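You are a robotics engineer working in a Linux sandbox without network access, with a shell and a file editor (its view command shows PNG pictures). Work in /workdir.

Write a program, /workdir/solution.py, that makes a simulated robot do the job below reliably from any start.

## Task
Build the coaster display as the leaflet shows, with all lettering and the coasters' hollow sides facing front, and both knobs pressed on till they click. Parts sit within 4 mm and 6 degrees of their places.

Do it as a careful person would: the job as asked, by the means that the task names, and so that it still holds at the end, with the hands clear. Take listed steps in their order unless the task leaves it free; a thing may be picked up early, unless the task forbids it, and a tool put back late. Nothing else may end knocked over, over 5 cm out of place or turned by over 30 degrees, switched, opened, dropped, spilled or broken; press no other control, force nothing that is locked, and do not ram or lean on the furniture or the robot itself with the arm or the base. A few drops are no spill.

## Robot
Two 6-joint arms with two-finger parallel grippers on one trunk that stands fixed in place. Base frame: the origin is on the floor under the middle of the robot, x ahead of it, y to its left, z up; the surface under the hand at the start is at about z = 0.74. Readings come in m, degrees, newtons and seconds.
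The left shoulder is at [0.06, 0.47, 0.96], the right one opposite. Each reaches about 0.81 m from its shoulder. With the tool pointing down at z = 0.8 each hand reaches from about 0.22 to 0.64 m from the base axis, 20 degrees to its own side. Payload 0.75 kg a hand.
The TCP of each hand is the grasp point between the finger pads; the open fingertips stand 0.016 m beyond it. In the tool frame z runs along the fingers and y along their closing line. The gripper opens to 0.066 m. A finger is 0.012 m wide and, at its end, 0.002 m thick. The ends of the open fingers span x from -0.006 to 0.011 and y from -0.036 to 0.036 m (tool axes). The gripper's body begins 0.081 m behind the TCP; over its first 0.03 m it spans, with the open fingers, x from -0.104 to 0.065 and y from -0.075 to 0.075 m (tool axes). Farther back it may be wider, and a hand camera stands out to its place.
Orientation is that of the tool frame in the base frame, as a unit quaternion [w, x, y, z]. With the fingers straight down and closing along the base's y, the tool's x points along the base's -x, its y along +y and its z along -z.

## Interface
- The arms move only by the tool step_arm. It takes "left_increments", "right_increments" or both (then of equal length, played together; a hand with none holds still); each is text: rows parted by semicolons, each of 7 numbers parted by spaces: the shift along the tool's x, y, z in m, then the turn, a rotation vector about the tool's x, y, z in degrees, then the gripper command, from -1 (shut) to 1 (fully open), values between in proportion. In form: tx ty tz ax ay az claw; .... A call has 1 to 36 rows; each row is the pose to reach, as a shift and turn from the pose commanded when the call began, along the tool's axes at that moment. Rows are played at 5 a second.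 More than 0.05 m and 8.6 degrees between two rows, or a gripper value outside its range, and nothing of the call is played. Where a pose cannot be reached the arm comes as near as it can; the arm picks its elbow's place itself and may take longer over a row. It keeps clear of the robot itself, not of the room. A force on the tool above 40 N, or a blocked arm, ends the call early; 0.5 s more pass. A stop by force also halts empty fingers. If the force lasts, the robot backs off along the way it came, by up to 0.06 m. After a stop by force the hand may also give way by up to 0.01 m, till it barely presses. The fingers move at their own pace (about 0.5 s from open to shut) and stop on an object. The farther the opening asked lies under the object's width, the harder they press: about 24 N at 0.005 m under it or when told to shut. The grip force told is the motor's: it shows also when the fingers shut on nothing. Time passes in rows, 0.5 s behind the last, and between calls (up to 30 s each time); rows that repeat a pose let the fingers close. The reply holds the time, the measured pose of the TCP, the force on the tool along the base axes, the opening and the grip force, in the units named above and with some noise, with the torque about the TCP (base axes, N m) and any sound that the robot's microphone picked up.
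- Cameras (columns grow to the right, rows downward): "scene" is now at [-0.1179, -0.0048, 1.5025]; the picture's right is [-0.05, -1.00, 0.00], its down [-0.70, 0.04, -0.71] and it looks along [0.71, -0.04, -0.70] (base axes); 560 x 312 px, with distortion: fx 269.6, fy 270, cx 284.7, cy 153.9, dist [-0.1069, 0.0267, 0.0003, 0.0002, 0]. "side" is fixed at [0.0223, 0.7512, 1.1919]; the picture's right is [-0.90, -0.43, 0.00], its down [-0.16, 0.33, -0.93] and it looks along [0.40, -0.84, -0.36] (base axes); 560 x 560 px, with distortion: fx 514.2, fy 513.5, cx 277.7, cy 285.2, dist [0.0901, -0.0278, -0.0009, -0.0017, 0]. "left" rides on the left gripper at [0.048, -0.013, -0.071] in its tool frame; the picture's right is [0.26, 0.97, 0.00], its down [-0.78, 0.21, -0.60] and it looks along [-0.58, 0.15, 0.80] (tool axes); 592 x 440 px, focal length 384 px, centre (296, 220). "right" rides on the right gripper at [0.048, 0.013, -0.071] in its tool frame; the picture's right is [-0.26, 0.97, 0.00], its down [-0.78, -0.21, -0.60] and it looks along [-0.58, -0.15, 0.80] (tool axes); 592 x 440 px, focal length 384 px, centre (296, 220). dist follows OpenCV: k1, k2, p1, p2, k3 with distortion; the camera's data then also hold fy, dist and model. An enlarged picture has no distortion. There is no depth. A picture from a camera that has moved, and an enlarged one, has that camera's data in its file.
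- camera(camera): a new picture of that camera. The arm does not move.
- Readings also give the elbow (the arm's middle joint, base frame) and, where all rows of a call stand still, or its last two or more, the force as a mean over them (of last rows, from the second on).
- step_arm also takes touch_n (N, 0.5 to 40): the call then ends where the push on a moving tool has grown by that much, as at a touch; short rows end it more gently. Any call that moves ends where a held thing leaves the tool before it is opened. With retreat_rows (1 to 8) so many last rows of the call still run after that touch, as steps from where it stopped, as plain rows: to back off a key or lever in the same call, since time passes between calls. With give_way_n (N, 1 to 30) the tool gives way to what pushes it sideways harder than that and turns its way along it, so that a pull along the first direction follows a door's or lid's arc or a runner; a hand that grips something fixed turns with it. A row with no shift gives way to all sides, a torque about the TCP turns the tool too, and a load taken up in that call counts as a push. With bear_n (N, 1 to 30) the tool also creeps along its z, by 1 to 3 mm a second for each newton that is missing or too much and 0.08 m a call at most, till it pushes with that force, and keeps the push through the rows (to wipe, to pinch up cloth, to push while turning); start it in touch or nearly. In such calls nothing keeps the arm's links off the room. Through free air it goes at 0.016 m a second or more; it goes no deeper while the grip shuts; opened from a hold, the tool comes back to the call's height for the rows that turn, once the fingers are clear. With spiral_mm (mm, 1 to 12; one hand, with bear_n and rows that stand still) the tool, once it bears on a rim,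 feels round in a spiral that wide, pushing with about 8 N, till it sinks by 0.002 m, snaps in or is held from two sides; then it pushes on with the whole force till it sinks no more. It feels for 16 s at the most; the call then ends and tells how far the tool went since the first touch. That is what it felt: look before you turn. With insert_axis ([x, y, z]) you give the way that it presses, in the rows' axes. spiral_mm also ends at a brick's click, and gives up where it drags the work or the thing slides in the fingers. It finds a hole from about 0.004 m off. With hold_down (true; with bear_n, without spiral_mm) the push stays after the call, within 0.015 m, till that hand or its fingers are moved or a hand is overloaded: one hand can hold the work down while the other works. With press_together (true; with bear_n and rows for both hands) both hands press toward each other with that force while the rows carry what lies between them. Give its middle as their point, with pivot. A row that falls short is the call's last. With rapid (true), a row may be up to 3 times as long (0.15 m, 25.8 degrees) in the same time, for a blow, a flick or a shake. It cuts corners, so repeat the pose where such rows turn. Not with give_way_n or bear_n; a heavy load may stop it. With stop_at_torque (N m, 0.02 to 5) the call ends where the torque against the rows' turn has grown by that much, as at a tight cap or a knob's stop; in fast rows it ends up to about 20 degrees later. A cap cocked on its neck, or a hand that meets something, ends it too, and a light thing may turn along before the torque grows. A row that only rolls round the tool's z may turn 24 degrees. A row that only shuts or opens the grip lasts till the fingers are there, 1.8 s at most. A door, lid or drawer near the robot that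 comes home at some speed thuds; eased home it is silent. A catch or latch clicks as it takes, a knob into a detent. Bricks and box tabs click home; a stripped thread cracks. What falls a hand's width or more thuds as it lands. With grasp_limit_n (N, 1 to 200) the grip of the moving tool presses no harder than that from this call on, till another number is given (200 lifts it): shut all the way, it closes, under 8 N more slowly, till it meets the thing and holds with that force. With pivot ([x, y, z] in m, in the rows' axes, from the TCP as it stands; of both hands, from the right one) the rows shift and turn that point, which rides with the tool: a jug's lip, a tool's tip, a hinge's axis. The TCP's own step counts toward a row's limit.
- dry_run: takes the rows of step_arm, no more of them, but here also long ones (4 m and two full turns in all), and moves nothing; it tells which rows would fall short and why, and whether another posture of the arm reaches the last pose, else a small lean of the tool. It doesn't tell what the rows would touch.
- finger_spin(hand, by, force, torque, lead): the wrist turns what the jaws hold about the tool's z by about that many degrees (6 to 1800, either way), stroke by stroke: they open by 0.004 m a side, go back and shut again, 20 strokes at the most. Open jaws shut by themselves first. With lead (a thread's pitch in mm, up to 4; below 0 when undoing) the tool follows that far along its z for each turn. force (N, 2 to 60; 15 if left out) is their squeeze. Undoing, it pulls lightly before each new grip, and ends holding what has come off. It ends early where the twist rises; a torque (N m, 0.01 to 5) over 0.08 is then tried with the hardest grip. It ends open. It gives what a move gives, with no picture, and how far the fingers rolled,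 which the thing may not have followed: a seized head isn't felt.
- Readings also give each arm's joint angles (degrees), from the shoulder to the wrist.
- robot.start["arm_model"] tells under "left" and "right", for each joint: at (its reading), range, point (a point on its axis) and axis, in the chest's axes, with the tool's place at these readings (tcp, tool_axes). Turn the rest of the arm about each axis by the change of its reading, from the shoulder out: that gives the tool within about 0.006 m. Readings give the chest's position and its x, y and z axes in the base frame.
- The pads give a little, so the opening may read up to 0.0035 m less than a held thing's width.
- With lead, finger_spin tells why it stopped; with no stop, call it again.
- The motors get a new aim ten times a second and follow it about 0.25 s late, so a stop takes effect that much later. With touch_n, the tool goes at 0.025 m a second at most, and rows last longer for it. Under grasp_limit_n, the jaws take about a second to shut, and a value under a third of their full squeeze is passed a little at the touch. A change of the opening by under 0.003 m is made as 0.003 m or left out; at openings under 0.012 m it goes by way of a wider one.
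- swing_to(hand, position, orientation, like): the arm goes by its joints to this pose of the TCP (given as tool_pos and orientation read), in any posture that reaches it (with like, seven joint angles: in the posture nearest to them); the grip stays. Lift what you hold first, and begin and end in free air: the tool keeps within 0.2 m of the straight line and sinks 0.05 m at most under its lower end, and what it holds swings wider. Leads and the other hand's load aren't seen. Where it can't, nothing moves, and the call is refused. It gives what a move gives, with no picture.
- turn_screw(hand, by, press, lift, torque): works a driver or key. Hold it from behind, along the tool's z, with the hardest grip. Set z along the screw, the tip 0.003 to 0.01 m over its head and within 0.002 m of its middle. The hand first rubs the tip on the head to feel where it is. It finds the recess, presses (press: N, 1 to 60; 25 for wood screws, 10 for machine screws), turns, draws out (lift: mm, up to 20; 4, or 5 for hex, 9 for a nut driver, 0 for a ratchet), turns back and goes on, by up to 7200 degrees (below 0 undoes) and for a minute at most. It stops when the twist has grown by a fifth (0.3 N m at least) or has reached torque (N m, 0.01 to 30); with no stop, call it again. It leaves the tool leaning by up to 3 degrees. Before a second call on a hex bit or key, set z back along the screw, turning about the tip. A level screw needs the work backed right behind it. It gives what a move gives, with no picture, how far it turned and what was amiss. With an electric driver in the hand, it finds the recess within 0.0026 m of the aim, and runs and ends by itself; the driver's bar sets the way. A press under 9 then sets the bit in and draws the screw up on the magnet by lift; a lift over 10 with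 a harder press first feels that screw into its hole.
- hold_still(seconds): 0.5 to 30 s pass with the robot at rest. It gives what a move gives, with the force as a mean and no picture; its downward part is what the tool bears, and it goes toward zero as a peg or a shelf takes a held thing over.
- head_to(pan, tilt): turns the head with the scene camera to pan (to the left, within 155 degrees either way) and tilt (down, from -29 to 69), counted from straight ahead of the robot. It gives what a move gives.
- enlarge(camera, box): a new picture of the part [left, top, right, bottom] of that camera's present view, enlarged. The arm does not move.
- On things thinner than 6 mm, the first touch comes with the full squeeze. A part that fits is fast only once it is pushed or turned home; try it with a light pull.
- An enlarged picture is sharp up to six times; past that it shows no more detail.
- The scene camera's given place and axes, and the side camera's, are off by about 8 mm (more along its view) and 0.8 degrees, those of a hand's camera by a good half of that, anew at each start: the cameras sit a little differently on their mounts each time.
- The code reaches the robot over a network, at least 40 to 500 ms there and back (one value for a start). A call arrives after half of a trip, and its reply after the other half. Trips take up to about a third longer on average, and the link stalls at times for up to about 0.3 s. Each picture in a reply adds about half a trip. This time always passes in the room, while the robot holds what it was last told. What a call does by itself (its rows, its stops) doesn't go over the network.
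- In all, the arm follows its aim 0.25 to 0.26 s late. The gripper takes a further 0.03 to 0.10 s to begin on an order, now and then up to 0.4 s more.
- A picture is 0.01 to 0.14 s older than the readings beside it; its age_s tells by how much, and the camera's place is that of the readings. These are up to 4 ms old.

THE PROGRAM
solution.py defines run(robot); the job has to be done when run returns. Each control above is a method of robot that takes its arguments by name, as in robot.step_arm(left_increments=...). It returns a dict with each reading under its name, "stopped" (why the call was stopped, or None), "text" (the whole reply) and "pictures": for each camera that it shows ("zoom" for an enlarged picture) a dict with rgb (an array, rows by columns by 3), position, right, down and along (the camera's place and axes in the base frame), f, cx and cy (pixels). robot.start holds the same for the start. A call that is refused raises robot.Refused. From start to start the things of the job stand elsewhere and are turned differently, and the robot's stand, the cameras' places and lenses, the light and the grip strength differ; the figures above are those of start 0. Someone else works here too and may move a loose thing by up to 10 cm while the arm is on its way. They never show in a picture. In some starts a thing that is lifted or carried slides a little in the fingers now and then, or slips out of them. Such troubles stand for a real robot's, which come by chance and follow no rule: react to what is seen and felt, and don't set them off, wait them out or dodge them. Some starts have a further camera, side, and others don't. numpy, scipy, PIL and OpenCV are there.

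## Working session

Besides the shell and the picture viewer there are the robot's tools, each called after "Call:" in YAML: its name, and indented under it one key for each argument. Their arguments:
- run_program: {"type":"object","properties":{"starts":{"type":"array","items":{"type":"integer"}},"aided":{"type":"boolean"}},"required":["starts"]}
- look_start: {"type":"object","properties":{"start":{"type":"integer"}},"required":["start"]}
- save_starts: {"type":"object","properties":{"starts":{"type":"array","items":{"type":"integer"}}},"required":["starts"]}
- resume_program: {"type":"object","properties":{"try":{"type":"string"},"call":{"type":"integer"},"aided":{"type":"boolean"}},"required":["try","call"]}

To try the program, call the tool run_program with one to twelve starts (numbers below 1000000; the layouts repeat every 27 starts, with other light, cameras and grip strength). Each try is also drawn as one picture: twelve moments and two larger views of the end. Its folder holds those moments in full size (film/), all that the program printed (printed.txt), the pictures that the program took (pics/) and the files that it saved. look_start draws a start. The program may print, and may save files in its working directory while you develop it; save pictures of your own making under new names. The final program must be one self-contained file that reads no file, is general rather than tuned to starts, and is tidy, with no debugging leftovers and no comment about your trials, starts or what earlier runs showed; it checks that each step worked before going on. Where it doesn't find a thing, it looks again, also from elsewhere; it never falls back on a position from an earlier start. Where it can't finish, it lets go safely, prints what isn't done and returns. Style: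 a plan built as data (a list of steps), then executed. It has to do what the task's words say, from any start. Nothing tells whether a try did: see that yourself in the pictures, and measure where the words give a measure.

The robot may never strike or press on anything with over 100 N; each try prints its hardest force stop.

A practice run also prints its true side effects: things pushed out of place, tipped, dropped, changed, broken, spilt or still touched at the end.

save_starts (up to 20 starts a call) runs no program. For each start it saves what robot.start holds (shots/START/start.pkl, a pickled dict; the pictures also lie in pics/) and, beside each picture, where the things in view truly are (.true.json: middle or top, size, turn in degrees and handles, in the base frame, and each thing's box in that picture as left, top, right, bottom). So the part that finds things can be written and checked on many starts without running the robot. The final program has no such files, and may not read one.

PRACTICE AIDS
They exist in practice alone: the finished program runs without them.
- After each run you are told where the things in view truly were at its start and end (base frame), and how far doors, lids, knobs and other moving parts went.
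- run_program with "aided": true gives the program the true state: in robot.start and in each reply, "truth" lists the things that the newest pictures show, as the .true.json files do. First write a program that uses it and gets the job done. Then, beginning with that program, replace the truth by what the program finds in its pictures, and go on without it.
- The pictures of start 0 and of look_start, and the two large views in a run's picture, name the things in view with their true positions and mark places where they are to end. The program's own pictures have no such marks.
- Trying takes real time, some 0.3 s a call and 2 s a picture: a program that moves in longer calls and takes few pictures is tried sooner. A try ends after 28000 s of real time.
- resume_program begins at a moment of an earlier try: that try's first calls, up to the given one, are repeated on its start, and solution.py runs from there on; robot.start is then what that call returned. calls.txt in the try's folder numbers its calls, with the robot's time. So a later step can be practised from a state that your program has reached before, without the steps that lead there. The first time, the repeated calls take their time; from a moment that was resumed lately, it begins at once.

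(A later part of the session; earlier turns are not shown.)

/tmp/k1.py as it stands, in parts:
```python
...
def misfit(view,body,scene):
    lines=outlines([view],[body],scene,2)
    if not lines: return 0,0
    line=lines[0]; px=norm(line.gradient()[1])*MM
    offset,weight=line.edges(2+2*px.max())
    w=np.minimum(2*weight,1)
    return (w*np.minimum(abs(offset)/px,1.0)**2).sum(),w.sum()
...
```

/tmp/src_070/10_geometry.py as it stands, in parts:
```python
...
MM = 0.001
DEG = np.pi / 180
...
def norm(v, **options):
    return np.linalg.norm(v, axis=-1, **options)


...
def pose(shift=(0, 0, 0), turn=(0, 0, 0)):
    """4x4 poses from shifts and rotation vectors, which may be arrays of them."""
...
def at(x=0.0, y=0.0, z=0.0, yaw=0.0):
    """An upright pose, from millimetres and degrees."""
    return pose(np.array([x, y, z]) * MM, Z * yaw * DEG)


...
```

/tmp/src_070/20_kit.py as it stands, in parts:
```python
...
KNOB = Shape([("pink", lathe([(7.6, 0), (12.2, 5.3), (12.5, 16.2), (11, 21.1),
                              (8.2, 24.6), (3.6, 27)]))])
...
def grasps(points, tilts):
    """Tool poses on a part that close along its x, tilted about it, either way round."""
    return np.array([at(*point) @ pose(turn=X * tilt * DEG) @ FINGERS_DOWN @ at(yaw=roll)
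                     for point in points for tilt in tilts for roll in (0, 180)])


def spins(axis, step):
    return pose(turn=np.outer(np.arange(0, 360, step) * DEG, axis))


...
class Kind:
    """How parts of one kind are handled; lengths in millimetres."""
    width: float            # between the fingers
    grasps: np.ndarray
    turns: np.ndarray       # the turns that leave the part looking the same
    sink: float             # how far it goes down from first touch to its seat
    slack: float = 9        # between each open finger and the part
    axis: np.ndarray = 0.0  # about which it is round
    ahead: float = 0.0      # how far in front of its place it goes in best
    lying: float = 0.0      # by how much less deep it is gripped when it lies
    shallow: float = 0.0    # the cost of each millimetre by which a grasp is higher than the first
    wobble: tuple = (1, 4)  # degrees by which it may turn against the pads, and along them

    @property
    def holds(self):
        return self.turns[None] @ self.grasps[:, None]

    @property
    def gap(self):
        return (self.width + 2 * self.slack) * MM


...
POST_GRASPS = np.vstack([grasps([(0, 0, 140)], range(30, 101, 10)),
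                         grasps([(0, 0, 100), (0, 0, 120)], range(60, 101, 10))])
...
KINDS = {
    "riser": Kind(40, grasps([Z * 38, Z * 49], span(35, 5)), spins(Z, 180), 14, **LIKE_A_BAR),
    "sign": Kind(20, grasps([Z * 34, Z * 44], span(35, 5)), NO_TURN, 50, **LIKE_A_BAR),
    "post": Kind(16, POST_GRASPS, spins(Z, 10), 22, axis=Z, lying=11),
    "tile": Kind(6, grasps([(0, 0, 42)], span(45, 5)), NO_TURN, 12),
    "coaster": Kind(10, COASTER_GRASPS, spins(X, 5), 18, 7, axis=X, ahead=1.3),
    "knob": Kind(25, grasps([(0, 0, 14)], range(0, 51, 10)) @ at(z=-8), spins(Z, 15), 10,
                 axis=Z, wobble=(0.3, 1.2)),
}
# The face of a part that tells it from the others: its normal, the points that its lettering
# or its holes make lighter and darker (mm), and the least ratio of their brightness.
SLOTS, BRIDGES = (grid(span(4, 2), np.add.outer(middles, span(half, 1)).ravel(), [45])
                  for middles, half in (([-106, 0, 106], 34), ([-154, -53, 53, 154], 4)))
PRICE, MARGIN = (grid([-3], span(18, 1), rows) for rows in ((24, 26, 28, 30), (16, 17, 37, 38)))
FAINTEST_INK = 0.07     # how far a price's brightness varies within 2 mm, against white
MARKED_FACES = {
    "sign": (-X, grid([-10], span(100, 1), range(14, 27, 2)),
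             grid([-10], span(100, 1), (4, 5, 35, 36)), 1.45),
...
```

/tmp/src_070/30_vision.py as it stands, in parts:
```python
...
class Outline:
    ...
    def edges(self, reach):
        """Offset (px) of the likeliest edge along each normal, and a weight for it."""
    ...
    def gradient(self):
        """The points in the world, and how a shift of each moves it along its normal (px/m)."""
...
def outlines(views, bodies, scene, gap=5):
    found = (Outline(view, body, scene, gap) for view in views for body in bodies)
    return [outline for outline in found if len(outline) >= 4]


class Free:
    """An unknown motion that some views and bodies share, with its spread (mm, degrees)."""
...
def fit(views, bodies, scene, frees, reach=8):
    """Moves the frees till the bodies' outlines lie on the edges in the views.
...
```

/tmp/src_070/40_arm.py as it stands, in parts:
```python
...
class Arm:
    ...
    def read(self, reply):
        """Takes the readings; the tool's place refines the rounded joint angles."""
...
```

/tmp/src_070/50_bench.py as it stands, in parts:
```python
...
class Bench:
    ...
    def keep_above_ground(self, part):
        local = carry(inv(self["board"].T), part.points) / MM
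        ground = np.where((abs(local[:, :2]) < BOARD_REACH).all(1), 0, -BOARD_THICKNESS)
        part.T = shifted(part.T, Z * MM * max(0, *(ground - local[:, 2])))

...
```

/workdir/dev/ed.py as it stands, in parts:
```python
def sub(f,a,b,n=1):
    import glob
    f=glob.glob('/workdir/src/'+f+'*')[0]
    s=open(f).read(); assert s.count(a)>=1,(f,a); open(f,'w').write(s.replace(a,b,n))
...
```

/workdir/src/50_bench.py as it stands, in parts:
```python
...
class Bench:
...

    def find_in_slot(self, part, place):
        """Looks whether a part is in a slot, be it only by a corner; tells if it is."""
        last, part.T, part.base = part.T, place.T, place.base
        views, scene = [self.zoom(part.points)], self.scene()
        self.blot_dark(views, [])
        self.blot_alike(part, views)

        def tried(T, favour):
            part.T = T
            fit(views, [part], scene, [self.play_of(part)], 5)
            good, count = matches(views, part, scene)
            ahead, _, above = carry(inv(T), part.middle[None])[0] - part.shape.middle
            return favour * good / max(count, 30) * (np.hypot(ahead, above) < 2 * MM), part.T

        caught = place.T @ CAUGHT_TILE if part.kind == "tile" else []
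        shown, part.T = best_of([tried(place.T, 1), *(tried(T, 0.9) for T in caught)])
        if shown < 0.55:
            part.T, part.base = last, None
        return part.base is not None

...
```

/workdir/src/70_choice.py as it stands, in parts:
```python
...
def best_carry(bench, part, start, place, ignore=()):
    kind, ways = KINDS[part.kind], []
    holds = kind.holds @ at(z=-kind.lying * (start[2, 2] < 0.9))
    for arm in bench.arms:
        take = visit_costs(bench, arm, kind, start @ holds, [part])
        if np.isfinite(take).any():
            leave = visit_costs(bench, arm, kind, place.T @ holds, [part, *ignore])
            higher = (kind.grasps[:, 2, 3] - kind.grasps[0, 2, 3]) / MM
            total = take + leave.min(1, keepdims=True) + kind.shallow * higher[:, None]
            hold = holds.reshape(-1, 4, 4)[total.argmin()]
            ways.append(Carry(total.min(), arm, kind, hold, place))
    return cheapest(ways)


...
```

```bash
cd /workdir && grep -n "def is_loose" -A24 src/50_bench.py; cat src/30_vision.py | grep -v '^$'; cat dev/replay.py; cat dev/t9.py
```

```text
140:    def is_loose(self, body):
141-        """Whether a thing merely stands on something, where anyone may move it."""
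142-        if body.kind == "knob":
143-            return body.base is not None and body.base.kind != "post"
144-        return body.base in (self["board"], self.table) and (
145-            body.kind in ("plinth", *BARS) or not body.upright)
146-
147-    def blot_alike(self, body, views):
148-        """Keeps other things of the same paint from being taken for a body."""
149-        paint = body.shape.paints[0]
150-        solids = [carry(other.T, solid) for other in self.things.values() if other is not body
151-                  for its, solid in zip(other.shape.paints, other.shape.solids)
152-                  if its and its == paint]
153-        for view, points in itertools.product(views, solids):
154-            view.blot(paint, points)
155-
156-    def follow(self, body, views=None):
157-        """Looks for a loose thing around its place in the model; tells whether it has moved."""
158-        before, base, riders = body.T, body.base, self.pile(body)[1:]
159-        views = views or [self.zoom(body.points, 0.12)]
160-        scene = self.scene()
161-        self.blot_alike(body, views)
162-        staying = sweep(views, [body], scene, flat_motions(body.middle, (4, 4), 1))[1]
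163-        stayed = matches(views, body, scene)[0]
164-        turn = 0 if body.kind == "knob" and body.upright else 34
# ---------------------------------------------------------------------------
# Vision: outlines of the solids, fitted to pictures
# ---------------------------------------------------------------------------
# Paint: its hue and how far that strays (degrees), then the ranges of its saturation,
# of its brightness, and of its brightness against that of its surroundings.
ANY = (0.0, 9.0)
PAINTS = {
    "purple": (275, 22, (0.22, 1.0), (0.15, 9), ANY),
    "blue": (220, 18, (0.30, 1.0), (0.15, 9), ANY),
    "green": (132, 20, (0.22, 1.0), (0.25, 9), ANY),
    "yellow": (53, 10, (0.22, 1.0), (0.30, 9), ANY),
    "orange": (24, 7, (0.42, 1.0), (0.30, 9), ANY),
    "red": (358, 9, (0.28, 1.0), (0.20, 9), ANY),
    "pink": (342, 16, (0.15, 0.55), (0.35, 9), ANY),
    "teal": (170, 18, (0.20, 1.0), (0.08, 0.7), ANY),
    "wood": (33, 9, (0.25, 0.80), (0.20, 9), ANY),
    "brass": (43, 10, (0.45, 1.0), (0.15, 9), ANY),
    "grey": (0, 180, (0.0, 0.22), (0.28, 0.8), (0, 1.05)),
    "stone": (0, 180, (0.0, 0.55), (0.55, 9), (0.98, 9)),
    "white": (0, 180, (0.0, 0.16), (0.60, 9), (1.0, 9)),
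    "black": (0, 180, (0.0, 0.40), (0.0, 0.45), (0, 0.88)),
    "hole": (0, 180, (0.0, 1.0), (0.0, 0.55), (0, 0.75)),
}
def within(value, low, high, soft):
    return np.clip(1 + np.minimum(value - low, high - value) / soft, 0, 1)
def white_of(rgb):
    """The colour of white in a picture that shows mostly table, board and walls."""
    pixels = cv2.blur(rgb.astype("f4"), (5, 5))[::3, ::3].reshape(-1, 3) + 1
    level = pixels.mean(1)
    bright = pixels[level > np.percentile(level, 55)]
    return np.median(bright / bright.mean(1, keepdims=True), 0) * np.percentile(level, 80)
def paint_maps(image, around):
    """How much each pixel looks like each paint (0 to 255), in surroundings so many px wide."""
    smooth = cv2.GaussianBlur(image, (0, 0), 0.8)
    hue, saturation, value = cv2.split(cv2.cvtColor(smooth, cv2.COLOR_RGB2HSV))
    tones = saturation, value, value / (cv2.blur(value, (around, around)) + 0.01)
    maps = {}
    for paint, (middle, stray, *ranges) in PAINTS.items():
        like = 255 * within(180 - abs(abs(hue - middle) - 180), -stray, stray, stray * 0.7)
        for tone, limits in zip(tones, ranges):
            like *= within(tone, *limits, 0.1)
        maps[paint] = like.astype(np.uint8)
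    return maps
def stated_pose(picture):
    u, _, v = np.linalg.svd(np.column_stack([picture[k] for k in ("right", "down", "along")]))
    T = pose(picture["position"])
    T[:3, :3] = u @ v
    return T
class View:
    """An undistorted picture and the pose T of its camera."""
    def __init__(self, picture, T, white, around=31):
        self.T, self.rgb, self.white = T, picture["rgb"], white
        self.focal = picture["f"]
        self.centre = np.array([picture["cx"], picture["cy"]]) - 0.5
        self.size = np.array(self.rgb.shape[1::-1])
        self.maps, self.blind = paint_maps((self.rgb / white).astype("f4"), around), {}
        self.q = self.covariance = None
    def colours(self, pixels):
        return read_at(self.rgb, pixels) / self.white
    def likeness(self, paint, pixels):
        """How much a table of places looks like the paint, from 0 to 1."""
        return read_at(self.maps[paint], pixels) / np.float32(255)
    def project(self, points):
        local = (points - self.T[:3, 3]) @ self.T[:3, :3]
        depth = np.maximum(local[..., 2], 1e-3)
        return self.focal * local[..., :2] / depth[..., None] + self.centre, depth
    def shows(self, points):
        pixels, depth = self.project(points)
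        return (depth > 0.02) & (pixels > 3).all(-1) & (pixels < self.size - 4).all(-1)
    def sees(self, points, paint, scene):
        """Which points are in the picture, neither hidden nor where it is blind to the paint."""
        seen = self.shows(points)
        seen[seen] = ~hidden(self.T[:3, 3], points[seen], scene)
        if paint in self.blind:
            columns, rows = self.project(points[seen])[0].round().astype(int).T
            seen[seen] = self.blind[paint][rows, columns] == 0
        return seen
    def blot(self, paint, points, outside=False):
        """Makes the view blind to a paint inside or outside the outline of some points."""
        if not self.shows(points).any():
            return
        outline = cv2.convexHull(self.project(points)[0].round().astype(np.int32))
        area = cv2.fillConvexPoly(np.zeros_like(self.maps[paint]), outline, 1) ^ outside
        self.blind[paint] = self.blind.get(paint, 0) | cv2.polylines(area, [outline], True, 1, 5)
        self.maps[paint][self.blind[paint] > 0] = 0
def read_at(image, pixels):
    """Values at a table of pixel places; zero outside the picture."""
    return cv2.remap(image, pixels.astype("f4"), None, cv2.INTER_LINEAR)
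class Outline:
    """Points along those edges of a body that a view should show."""
    def __init__(self, view, body, scene=(), gap=5):
        self.view, self.body = view, body
        shape, eye = body.shape, view.T[:3, 3]
        sight = carry(inv(body.T), eye[None]) - (shape.a + shape.b) / 2
        facing, other = ((unit(sight) * face).sum(1) for face in (shape.face, shape.other))
        edges = np.flatnonzero(((facing > 0) != (other > 0)) | (shape.mark & (facing > 0.2)))
        along = (shape.b - shape.a)[edges]
        length = norm(np.cross(along, unit(sight[edges]))) / np.maximum(norm(sight[edges]), 0.1)
        ends = np.cumsum(np.minimum(length * view.focal / gap, 200))
        marks = np.arange(0.5, ends[-1])
        index = np.searchsorted(ends, marks)
        starts = np.r_[0, ends[:-1]][index]
        share = (marks - starts) / (ends[index] - starts)
        points = shape.a[edges[index]] + share[:, None] * along[index]
        seen = view.sees(carry(body.T, points), shape.paints[0], {body, *scene})
        self.points, index = points[seen], index[seen]
        self.paint = shape.paint[edges[index]]
        pixels = self.pixels(body.T)
        tangent = self.pixels(body.T, unit(along[index]) * 1e-4) - pixels
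        outward = self.pixels(body.T, shape.out[edges[index]] * 1e-4) - pixels
        normal = unit(tangent[:, ::-1] * [1, -1])
        self.normals = normal * np.sign((normal * outward).sum(1, keepdims=True))
    def __len__(self):
        return len(self.points)
    def pixels(self, T, offset=0.0):
        return self.view.project(carry(T, self.points + offset))[0]
    def likeness(self, pixels):
        """How like its own paint each point is, at a table of places (rows x points)."""
        values = np.zeros(pixels.shape[:2], "f4")
        for paint in set(self.paint):
            mine = self.paint == paint
            values[:, mine] = self.view.likeness(paint, pixels[:, mine])
        return values
    def contrast(self, poses, width):
        """For each pose of the body, the sum of paint inside less paint outside the outline."""
        sums = []
        for first in range(0, len(poses), 2000):
            pixels = self.pixels(poses[first:first + 2000])
            inside = self.likeness(pixels - width * self.normals)
            sums.append((inside * (1 - 0.8 * self.likeness(pixels + width * self.normals))).sum(1))
        return np.concatenate(sums)
    def edges(self, reach):
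        """Offset (px) of the likeliest edge along each normal, and a weight for it."""
        view, normals = self.view, self.normals
        steps = span(reach + 5, 0.5)
        pixels = self.pixels(self.body.T) + steps[:, None, None] * normals
        colours = sum(view.colours(pixels + side * normals[:, ::-1] * [1, -1])
                      for side in (-1.2, 0, 1.2)) / 3
        slope = norm(gaussian_filter1d(colours, 1.6, axis=0, order=1))
        paint = self.likeness(pixels)
        inside = np.maximum(np.roll(paint, 4, 0), np.roll(paint, 7, 0))
        outside = np.minimum(np.roll(paint, -4, 0), np.roll(paint, -7, 0))
        before, after = np.roll(slope, 1, 0), np.roll(slope, -1, 0)
        weight = ((slope > before) & (slope >= after)) * np.clip(slope / 0.03 - 0.2, 0, 1)
        weight *= inside * (1 - 0.8 * outside) * (abs(steps) <= reach)[:, None]
        nearness = np.exp(-(steps / reach) ** 2)[:, None]
        best = (weight * nearness * slope ** 0.3).argmax(0), np.arange(len(self))
        curve = np.minimum(before[best] - 2 * slope[best] + after[best], -1e-9)
        fine = np.clip(0.25 * (before[best] - after[best]) / curve, -0.5, 0.5)
        return steps[best[0]] + fine, weight[best]
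    def gradient(self):
        """The points in the world, and how a shift of each moves it along its normal (px/m)."""
        world = carry(self.body.T, self.points)
        local = carry(inv(self.view.T), world)
        sideways = (self.normals * local[:, :2]).sum(1) / local[:, 2]
        gradient = np.column_stack([self.normals, -sideways]) * self.view.focal / local[:, 2:]
        return world, gradient @ self.view.T[:3, :3].T
def outlines(views, bodies, scene, gap=5):
    found = (Outline(view, body, scene, gap) for view in views for body in bodies)
    return [outline for outline in found if len(outline) >= 4]
class Free:
    """An unknown motion that some views and bodies share, with its spread (mm, degrees)."""
    def __init__(self, members, frame, shift, turn):
        self.members, self.frame = list(members), frame.copy()
        self.spread = np.r_[np.ones(3) * shift * MM, np.ones(3) * turn * DEG] + 1e-7
        self.moved = np.zeros(6)
    def move(self, step):
        motion = self.frame @ untwist(step) @ inv(self.frame)
        for member in self.members:
            member.T = motion @ member.T
        self.moved += step
    def columns(self, world, gradient):
        axes = self.frame[:3, :3]
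        return np.hstack([gradient @ axes, np.cross(world - self.frame[:3, 3], gradient) @ axes])
def fit(views, bodies, scene, frees, reach=8):
    """Moves the frees till the bodies' outlines lie on the edges in the views.
    Returns the covariance of the frees' motions.
    """
    prior = np.concatenate([free.spread for free in frees]) ** -2.0
    for turn, reach in enumerate(np.geomspace(reach, 2.5, 6)):
        if turn % 3 == 0:
            lines = outlines(views, bodies, scene)
        rows, offsets, weights = [np.zeros((0, len(prior)))], [[]], [[]]
        for line in lines:
            world, gradient = line.gradient()
            offset, weight = line.edges(reach * max(1, np.median(norm(gradient)) * MM / 3))
            rows.append(np.hstack([
                free.columns(world, gradient)
                * ((line.body in free.members) - (line.view in free.members)) for free in frees]))
            noise = 0.5 ** 2 + (0.3 * MM * norm(gradient)) ** 2
            offsets.append(offset)
            weights.append(weight / noise * min(1, 30 / len(line)))
        J, offset, weight = np.vstack(rows), np.concatenate(offsets), np.concatenate(weights)
        pull = prior * np.concatenate([free.moved for free in frees])
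        step = np.zeros(len(prior))
        for softness in (1.0, 0.5, 0.3, 0.3):
            trust = weight / (1 + ((offset - J @ step) / (softness * reach)) ** 2) ** 2
            information = J.T @ (J * trust[:, None]) + np.diag(prior)
            step = np.linalg.solve(information, J.T @ (trust * offset) - pull)
        for free, part in zip(frees, step.reshape(-1, 6)):
            free.move(part)
    return inv(information)
def matches(views, body, scene):
    """How many points of a body's visible outline lie on edges of its paint, out of how many."""
    good = count = 0
    for line in outlines(views, [body], scene, 3):
        slack = 1.0 + 0.7 * MM * norm(line.gradient()[1])
        offset, weight = line.edges(slack.max() + 1)
        good += (np.minimum(2 * weight, 1) * (abs(offset) < slack)).sum()
        count += len(line)
    return good, max(count, 8)
def agreement(views, body, scene):
    good, count = matches(views, body, scene)
    return good / count
def sweep(views, bodies, scene, motions, width=2.0):
    """The best of some motions (in the world) for bodies that move together, and its score."""
    lines = outlines(views, bodies, scene, 6)
    score = np.zeros(len(motions))
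    for line in lines:
        score += line.contrast(motions @ line.body.T, width)
    return motions[score.argmax()], score.max() / max(8, sum(map(len, lines)))
def flat_motions(centre, reach, step, turn=0.0, turn_step=1.0):
    """Level shifts (mm) and turns (degrees) about a point."""
    table = grid(span(reach[0], step), span(reach[1], step), span(turn, turn_step))
    return pose(centre + table * [MM, MM, 0], table * Z * DEG) @ pose(-centre)
def surface_points(solid, count):
    """Points spread evenly over a convex solid, and the normals there."""
    hull = ConvexHull(solid)
    corners = solid[hull.simplices]
    areas = norm(np.cross(corners[:, 1] - corners[:, 0], corners[:, 2] - corners[:, 0]))
    faces = np.searchsorted(np.cumsum(areas) / areas.sum(), (np.arange(count) + 0.5) / count)
    points = np.einsum("nc,nca->na", RANDOM.dirichlet([1, 1, 1], count), corners[faces])
    return points, hull.equations[faces, :3]
def likely_poses(views, body, scene, box, count=12):
    """Poses in a box in which a body covers much of its paint, and little else, in all views."""
    step, shape, paint = 4 * MM, body.shape, body.shape.paints[0]
    axes = [np.arange(low, high, step) for low, high in box.T]
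    cells, size, volumes = grid(*axes), [len(axis) for axis in axes], []
    for view in views:
        like = view.likeness(paint, view.project(cells)[0].reshape(size[0], -1, 2)).ravel()
        volumes.append((1.6 * like - 1) * view.sees(cells, paint, set(scene) - {body}))
    def covering(poses, samples):
        points, normals = surface_points(shape.solids[0] - shape.middle, samples)
        places, total = np.moveaxis(carry(poses, points) - cells[0], -1, 0) / step, 0
        for view, volume in zip(views, volumes):
            sight = unit(poses[..., :3, 3] - view.T[:3, 3])
            facing = abs(np.einsum("...a,...ab->...b", sight, poses[..., :3, :3]) @ normals.T)
            total += facing * map_coordinates(volume.reshape(size), places, order=1, cval=-1)
        return np.maximum(total, -0.2).mean(-1)
    middles = RANDOM.choice(cells[sum(volumes).argsort()[-int(20000 * shape.radius):]], 60000)
    poses = pose(middles, random_turns(60000))
    poses = poses[covering(poses, 30).argsort()[-count:]]
    for width in np.geomspace(2, 0.3, 8):
        spread = np.outer(np.linspace(0, width, 200), np.repeat([0.1 * shape.radius, 6 * DEG], 3))
        trials = poses[:, None] @ untwist(RANDOM.normal(size=(count, 200, 6)) * spread)
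        poses = trials[range(count), covering(trials, 200).argmax(1)]
    return poses @ pose(-shape.middle)
import pickle,sys,glob
exec(''.join(open(f).read() for f in sorted(glob.glob('/workdir/src/*.py')))+open('/workdir/dev/debug.py').read())
def load(run):
    f=open(glob.glob(f'/workdir/runs/{run}*/rec.pkl')[0],'rb'); first=pickle.load(f); log=[]
    if isinstance(first,tuple): return first
    while True:
        try: log.append(pickle.load(f))
        except Exception: return first,log
class Replay:
    class Refused(Exception): pass
    is_replay=True
    def __init__(s,run): s.start,s.log=load(run); s.i=0
    def __getattr__(s,name):
        def f(**k):
            n,kk,r=s.log[s.i]; s.i+=1
            assert n==name,(n,name,s.i)
            return r
        return f
def joint_history(run):
    """yields (side, aims of the call, q read after)"""
    start,log=load(run); arms={s:Arm(s,start) for s in SIDES}
    for n,k,r in log:
        if 'left_tool_pos' in r:
            for a in arms.values(): a.read(r)
        if n=='swing_to':
            a=arms[k['hand']]; a.aim=np.delete(k['like'],2)*DEG*a.signs
        if n=='step_arm':
            for s,a in arms.items():
                if s+'_increments' in k:
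                    rows=np.array([[float(v) for v in x.split()] for x in k[s+'_increments'].split(';')])
                    aims=inverse(forward(a.aim)@untwist(rows[:,:6]*np.repeat([1,DEG],3))); old=a.aim; a.aim=aims[-1]
                    yield s,old,aims,a.q.copy(),r
def bench_of(run):
    R=Replay(run);b=Bench(Machine(R));restore(b,pickle.load(open(glob.glob(f'/workdir/runs/{run}*/state.pkl')[0],'rb')));return b

_cache={}
def at_look(run,n):
    """bench just before look n, and a function that redoes the look"""
    if run not in _cache: _cache[run]=(Replay(run),pickle.load(open(glob.glob(f'/workdir/runs/{run}*/states.pkl')[0],'rb')))
    R,S=_cache[run]; st,i,side,name,a,k=S[n]
    R.i=i; b=Bench(Machine(R)); restore(b,pickle.loads(st))
    b.lens=[r for nm,kk,r in R.log[:i] if nm=='camera' and kk['camera']=='scene'][-1]['pictures']['scene']
    arm=[x for x in b.arms if x.side==side][0]
    return b,arm,b[name],a,k


# bar drops only, short plan
def inject9(robot):
    rng = np.random.default_rng(int(abs(robot.start['left_tool_pos'][1]) * 1e4 + robot.start['pictures']['scene']['f'] * 100)); old_put = put
    todo = {('riser', False), ('sign', False), ('riser', True)}
    def my_put(bench, arm, place):
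        part = arm.held; key = part.name, place.sink > 0
        if key not in todo or arm.kind is not KINDS[part.kind]: return old_put(bench, arm, place)
        todo.remove(key)
        goal = arm.solve(Lowering(bench, arm, place, 0 * X).above(place.sink + HOVER + 12 * MM))
        way = paced([[arm.q, *Space(bench, arm).route(goal)]], 0.024)[0]
        k = int(min(len(way) - 4, rng.integers(1, 15))); rows = way[:k + 3] - sag(way[:k + 3])
        rows = np.vstack([np.linspace(arm.aim, rows[0], 3)[1:], rows, rows[-1]])
        text = arm.rows(rows).split('; ')
        text = [t if i < k + 2 else t.rsplit(' ', 1)[0] + ' %.3f' % (2 * (arm.kind.width + 12) / 66 - 1) for i, t in enumerate(text)]
        bench.machine.call('step_arm', **{arm.side + '_increments': '; '.join(text)})
        bench.machine.grip([arm], 0)
        raise Failed('TEST %s %d' % (part.name, k))
    globals()['put'] = my_put
del PLAN[6:]
_run = run
def run(robot):
    inject9(robot); _run(robot)
```

```bash
cd /workdir && grep -n "class Body" -A62 src/10_geometry.py | grep -v '^[0-9]*-$'; grep -n "class Place" -A14 src/*.py | cut -d- -f3-; grep -n "def clasp" -A32 src/40_arm.py | cut -d- -f2-; grep -n "def touch_down" -A22 src/40_arm.py | cut -d- -f2-; cat dev/ed.py; cat dev/mk10.py
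```

```text
161:class Body:
162-    """A thing in the model."""
163-    shape: Shape
164-    T: np.ndarray
165-    name: str = ""
166-    kind: str = ""
167-    base: object = None         # the body that it rests on; none while it is held or lost
168-    origin: object = None       # the place that it was last taken from
169-    target: object = None       # the place that it was last brought to
171-    @property
172-    def upright(self):
173-        return self.T[2, 2] > 0.9
175-    @property
176-    def propped(self):
177-        """Whether it is a bar with one end higher than the other."""
178-        return self.kind in BARS and abs(self.T[2, 1]) > 1.5 * DEG
180-    @property
181-    def middle(self):
182-        return carry(self.T, self.shape.middle[None])[0]
184-    @property
185-    def points(self):
186-        return carry(self.T, self.shape.points)
188-    def leave(self, sink=0.0):
189-        """Notes that the body no longer rests on its base, and where it did."""
190-        self.origin, self.base = Place(self.base, inv(self.base.T) @ self.T, sink), None
193-@dataclass
194-class Place:
195-    """A pose on a base, and how deep (m) a part goes in to get there."""
196-    base: Body
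197-    seat: np.ndarray
198-    sink: float = 0.0
200-    @property
201-    def T(self):
202-        return self.base.T @ self.seat
205-def hidden(eye, points, bodies):
206-    """Which of the points the bodies hide from the eye; a solid around the eye hides nothing."""
207-    covered = np.zeros(len(points), bool)
208-    for body in bodies:
209-        back = inv(body.T)
210-        origin = carry(back, eye[None])[0]
211-        rays = carry(back, points) - origin
212-        lengths = (rays * rays).sum(1)
213-        for planes, middle, radius in body.shape.hulls:
214-            nearest = origin + np.clip(rays @ (middle - origin) / lengths, 0, 1)[:, None] * rays
215-            near = np.flatnonzero((norm(nearest - middle) < radius) & ~covered)
216-            heights = planes[:, :3] @ origin + planes[:, 3] + 0.4 * MM
217-            if len(near) and heights.max() > 3 * MM:
218-                slope = rays[near] @ planes[:, :3].T + 1e-15
219-                cut = -heights / slope
220-                enter = np.where(slope < 0, cut, 0).max(1, initial=0)
221-                covered[near] = enter < np.where(slope > 0, cut, 1).min(1, initial=1)
222-    return covered
src/10_geometry.py:194:class Place:
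    """A pose on a base, and how deep (m) a part goes in to get there."""
    base: Body
    seat: np.ndarray
    sink: float = 0.0

    @property
    def T(self):
        return self.base.T @ self.seat


def hidden(eye, points, bodies):
    """Which of the points the bodies hide from the eye; a solid around the eye hides nothing."""
    covered = np.zeros(len(points), bool)
    for body in bodies:
146:    def clasp(self, part, kind, hold):
        """Notes that the fingers have closed on a part."""
        self.held, self.kind, self.hold, self.in_hand = part, kind, hold, inv(self.tool()) @ part.T

    def square_held(self):
        """The pads centre and square a held part, so it can be off its hold only along them."""
        along_pads = twist(self.in_hand @ self.hold) * [1, 0, 1, 0, 1, 0]
        self.in_hand = untwist(along_pads) @ inv(self.hold)

    def calibrate(self, views):
        """Fits the arm's errors to views of its camera, whose poses have been measured."""
        floor = np.diag(np.repeat([0.3 * MM, 0.06 * DEG], 3) ** 2)
        angles, cameras = np.array([view.q for view in views]), np.array([view.T for view in views])
        scales = inv(np.linalg.cholesky([view.covariance + floor for view in views]))
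        spread = np.r_[np.full(6, 2 * DEG), np.repeat([12 * MM, DEG, 5 * MM, 0.5 * DEG], 3)]

        def misses(errors):
            self.set_errors(errors * spread)
            off = twist(inv(cameras) @ self.tool(angles) @ self.mount)
            return np.r_[np.einsum("nab,nb->na", scales, off).ravel(), errors]

        best = least_squares(misses, self.errors / spread, loss="soft_l1", f_scale=2, ftol=1e-4)
        self.set_errors(best.x * spread)

    def bodies(self, q=None):
        """The hand and forearm as bodies that hide things and stand in the way."""
        frames = self.T @ joint_frames((self.q if q is None else q) + self.zero)
        fingers = [Body(shape, frames[5] @ pose(Y * side * self.opening / 2))
                   for shape, side in zip(FINGERS, (1, -1))]
        return fingers + [Body(PALM, frames[5]), Body(FOREARM, frames[3])]

    def balls(self, q, opening):
        """Centres and radii of balls that fill the hand, the forearm and the upper arm's crook."""
296:    def touch_down(self, arm):
        """Lowers the tool till it, or what it holds, rests on something."""
        goal = arm.tool()
        while goal[2, 3] > TABLE_TOP and arm.force[2] < 8 and (arm.tool() - goal)[2, 3] < 15 * MM:
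            goal = shifted(goal, -Z * 5 * MM)
            self.play({arm: [arm.solve(goal) - sag(arm.q)]}, 0.005)

    def creep(self, arm, T, learning=0.2):
        """Goes on a short way from a glide, precisely.

        The joints that bear weight keep their lead, which is learnt slowly, as they move in jerks.
        The others get a brief push and are then left at ease.
        """
        if norm(twist(inv(arm.tool()) @ T)[3:]) > 8 * DEG:
            self.glide(arm, T, 0.003)
        goal = arm.solve(T)
        end = goal + arm.lead * ~LEVEL_JOINTS
        wanted = abs(goal - arm.q) > 0.13 * sticking(goal) * [1, 1, 1, 1, 1, 4]
        pushed = end + 0.8 * sticking(goal) * np.sign(goal - arm.q) * wanted
        ramp = np.where(LEVEL_JOINTS, pushed, np.linspace(arm.aim, end, 4)[1:])
        self.send({arm: np.vstack([ramp, end])})
        arm.lead = arm.lead + learning * (goal - arm.q)

def sub(f,a,b,n=1):
    import glob
    f=glob.glob('/workdir/src/'+f+'*')[0]
    s=open(f).read(); assert s.count(a)>=1,(f,a); open(f,'w').write(s.replace(a,b,n))
def cut(f,a,b,new=''):
    import glob
    f=glob.glob('/workdir/src/'+f+'*')[0]
    s=open(f).read(); i=s.index(a); j=s.index(b,i) if b else len(s); open(f,'w').write(s[:i]+new+s[j:])
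import pickle,base64,sys,zlib
S={}
for spec in sys.argv[1:]:
    run,action,name=spec.split(':')
    st=pickle.load(open(f'/workdir/runs/{run}/state.pkl','rb'))
    last=open(f'/workdir/runs/{run}/calls.txt').read().strip().split('\n')[-1].split()
    S[float(last[1])]=(st,action,name); print(run,last)
blob=base64.b85encode(zlib.compress(pickle.dumps(S))).decode()
open('/workdir/dev/t10.py','w').write('''
import base64, zlib
SAVED = pickle.loads(zlib.decompress(base64.b85decode(%r)))
def execute(b):
    st, action, name = SAVED[min(SAVED, key=lambda t: abs(t - b.machine.robot.start['t']))]
    restore(b, st); b.table.name = ''
    b.lens = b.machine.call('camera', camera='scene')['pictures']['scene']
    for arm in b.arms: b.machine.swing(arm, HOME)
    b[name].base = None
    return [] if attempt(b, globals()[action], name) else [(globals()[action], name)]
''' % blob)
```

```bash
cd /workdir && cat > dev/x.py <<'EOF'
exec(open('/workdir/dev/ed.py').read())
sub('20', """    lying: float = 0.0      # by how much less deep it is gripped when it lies
""", "")
sub('20', """spins(Z, 10), 22, axis=Z, lying=11),""", """spins(Z, 10), 22, axis=Z),""")
sub('20', """                 axis=Z, wobble=(0.3, 1.2)),
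}
""", """                 axis=Z, wobble=(0.3, 1.2)),
}
# Round parts are gripped less deeply when they lie.
LYING = {kind: replace(KINDS[kind], grasps=holds @ at(z=-11)) for kind, holds in (
    ("post", POST_GRASPS), ("knob", grasps([(0, 0, 13)], range(0, 111, 10))))}
# The ways in which a knob comes to rest, as turns about its middle: first on its foot, last on
# its side.
KNOB_RESTS = np.array([np.eye(4), *(turn @ pose(turn=Y * tilt * DEG)
                                    for tilt in (180, 125, 49, 92) for turn in spins(Z, 15))])
""")
sub('70', """    holds = kind.holds @ at(z=-kind.lying * (start[2, 2] < 0.9))
""", """    if start[2, 2] < 0.9:
        kind = LYING.get(part.kind, kind)
    holds = kind.holds
""")
sub('30', """def sweep(views,""", '''def misfit(views, body, scene):
    """By how much (mm, 1 at most) a body's outline misses the edges, wherever it is in a view."""
    start, squares, total = body.T, 1.0, 1.0
    for view in views:
        fit([view], [body], scene, [Free([body], pose(body.middle), 2, 0.01)])
        for line in outlines([view], [body], scene, 2):
            scale = MM * norm(line.gradient()[1])
            offset, weight = line.edges(2 + 2 * scale.max())
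            weight = np.minimum(2 * weight, 1)
            squares += weight @ np.minimum(abs(offset) / scale, 1) ** 2
            total += weight.sum()
        body.T = start
    return np.sqrt(squares / total)


def sweep(views,''')
sub('50', """    def find_in_slot(self""", '''    def find_rest(self, knob, views):
        """Fits the way in which a knob rests to some views; returns the old and the new misfit."""
        def tried(T):
            knob.T = T
            return misfit(views, knob, self.things.values())

        rests = pose(knob.middle) @ KNOB_RESTS @ pose(-KNOB.middle)
        before, misfits = tried(knob.T), np.array([tried(T) for T in rests])
        knob.T = rests[np.r_[0.85 * misfits[0], misfits[1:]].argmin()]
        self.keep_above_ground(knob)
        return before, misfits.min()

    def find_in_slot(self''')
EOF
python dev/x.py; grep -n "def spins" -A3 src/20_kit.py; grep -n "class Shape" -A30 src/10_geometry.py | grep -n middle; sed -n 1,200p dev/debug.py | cut -c1-170 | head -80
```

```text
85:def spins(axis, step):
86-    return pose(turn=np.outer(np.arange(0, 360, step) * DEG, axis))
87-
88-
11:139-            middle = (points.min(0) + points.max(0)) / 2
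13:141-            self.hulls.append((planes, middle, norm(points - middle).max()))
28:156-        self.middle = (self.points.min(0) + self.points.max(0)) / 2
29:157-        self.radius = norm(self.points - self.middle).max()


# ======================= development hooks =======================
import pickle, time, os
np.set_printoptions(precision=2, suppress=True, linewidth=170)
def overlay(view, bodies, scene, sc=2):
    im = (np.clip((view.rgb / view.white)[..., ::-1], 0, 1.25) * 204).astype('u1')
    im = cv2.resize(im, None, fx=sc, fy=sc, interpolation=cv2.INTER_CUBIC)
    for line in outlines([view], bodies, scene, 4):
        off, w = line.edges(3)
        for u, o, k in zip(line.pixels(line.body.T), off, w):
            col = (255, 255, 0) if k > .2 and abs(o) < 1.3 else (255, 0, 255)
            cv2.circle(im, tuple(np.round(((u + .5) * sc - .5) * 8).astype(int)), 6, col, -1, cv2.LINE_AA, 3)
    return im
def sheet(name, ims, cols=3):
    H = max(i.shape[0] for i in ims); W = max(i.shape[1] for i in ims)
    ims = [cv2.copyMakeBorder(i, 0, H - i.shape[0], 0, W - i.shape[1], 0) for i in ims]
    ims += [ims[0] * 0] * (-len(ims) % cols)
    cv2.imwrite(name, np.vstack([np.hstack(ims[i:i + cols]) for i in range(0, len(ims), cols)]), [cv2.IMWRITE_JPEG_QUALITY, 88] if name.endswith('jpg') else [])
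def mmdeg(T): return twist(T) / np.repeat([MM, DEG], 3)
KEYS = {'tile': 'price tile', 'coaster': 'display coaster', 'plinth': 'plinth', 'riser': 'riser', 'sign': 'header', 'board': 'board', 'post': 'sign post', 'knob': 'knob'}
def truth_error(bench, truth, names=None):
    tb = [t for t in truth if 'board' in t['name']]
    if not tb: return 'no board'
    tb = tb[0]; B = pose([*tb['centre'][:2], .749], Z * np.radians(tb['yaw'] + 90)); out = []
    for n, b in bench.things.items():
        if names and n not in names: continue
        key = key_of(b)
        mine = carry(inv(bench['board'].T), b.middle[None])[0]
        c = [carry(inv(B), np.array([t['centre']]))[0] for t in truth if key in t['name']]
        if c and n != 'board':
            e = min((mine - x for x in c), key=norm) / MM
            out.append('%s(%.0f %.0f %.0f)' % (n.replace(' ', '')[:6], *e))
    return ' '.join(out)
class Recorder:
    def __init__(s, robot): s.r = robot; s.start = robot.start; s.Refused = robot.Refused; s.log = []; s.truth = robot.start.get('truth'); s.t = 0; s.file = open('rec.pkl
    def __getattr__(s, name):
        def f(**k):
            r = getattr(s.r, name)(**k); s.log.append(name); pickle.dump((name, k, r), s.file)
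            s.t = r.get('t', s.t)
            if r.get('truth'): s.truth = r['truth']
            return r
        return f
    def save(s): s.file.close()
LOOKS = []; STATES = []
def trace():
    old_fit, old_look = fit, Bench.look
    last = {}
    def f(views, *a, **k):
        last['v'] = views; return old_fit(views, *a, **k)
    globals()['fit'] = f
    def look(self, arm, part, *a, **k):
        self.scene(); before = part.T.copy(); A = arm.T.copy(); tool = arm.tool()
        R = self.machine.robot
        STATES.append((pickle.dumps(state_of(self)), R.i if hasattr(type(R), 'is_replay') else len(R.log), arm.side, part.name, a, k))
        r = old_look(self, arm, part, *a, **k)
        n = len(LOOKS)
        print('   look', n, part.name, '%.2f' % r, 'part', mmdeg(inv(before) @ part.T), 'arm', (arm.tool() - tool)[:3, 3] / MM)
        ims = [overlay(v, self.things.values(), self.scene(), 1) for v in last['v']]
        ims = [cv2.resize(i, None, fx=330 / i.shape[0], fy=330 / i.shape[0], interpolation=cv2.INTER_AREA) for i in ims]
        im = np.hstack(ims); cv2.putText(im, '%d %s %.2f' % (n, part.name, r), (4, 16), 0, .55, (0, 255, 0), 2)
        LOOKS.append(cv2.imencode('.jpg', im, [cv2.IMWRITE_JPEG_QUALITY, 92])[1])
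        return r
    Bench.look = look
def dump(b):
    pickle.dump(LOOKS, open('looks.pkl', 'wb')); pickle.dump(STATES, open('states.pkl', 'wb'))
    pickle.dump(state_of(b), open('state.pkl', 'wb'))
def state_of(b):
    return dict(table=b.table.T if b.table else np.eye(4), head=b.head, white=b.white, things=[(x.name, x.kind, x.T, x.base and x.base.name) for x in b.things.values()],
                arms=[{**{k: v for k, v in vars(a).items() if k != 'kind'}, 'held': a.held and a.held.name} for a in b.arms])
def restore(b, st):
    b.head, b.white, b.table = st['head'], st['white'], Body(SURROUNDINGS, st['table'])
    for n, k, T, base in st['things']:
        b.add(n, k, coaster_shape(n.split()[0]) if k == 'coaster' else tile_shape(n.split()[0]) if k == 'tile' else globals()[k.upper()], T)
    for n, k, T, base in st['things']: b[n].base = b.things.get(base)
    for a, d in zip(b.arms, st['arms']): vars(a).update(d); a.held = a.held and b[a.held]; a.kind = a.held and KINDS[a.held.kind]
def key_of(b): return (b.name.split()[0] + ' ' if b.kind in ('tile', 'coaster') else '') + KEYS[b.kind]
def hooks(R):
    G = globals()
    def wrap(name, text):
```

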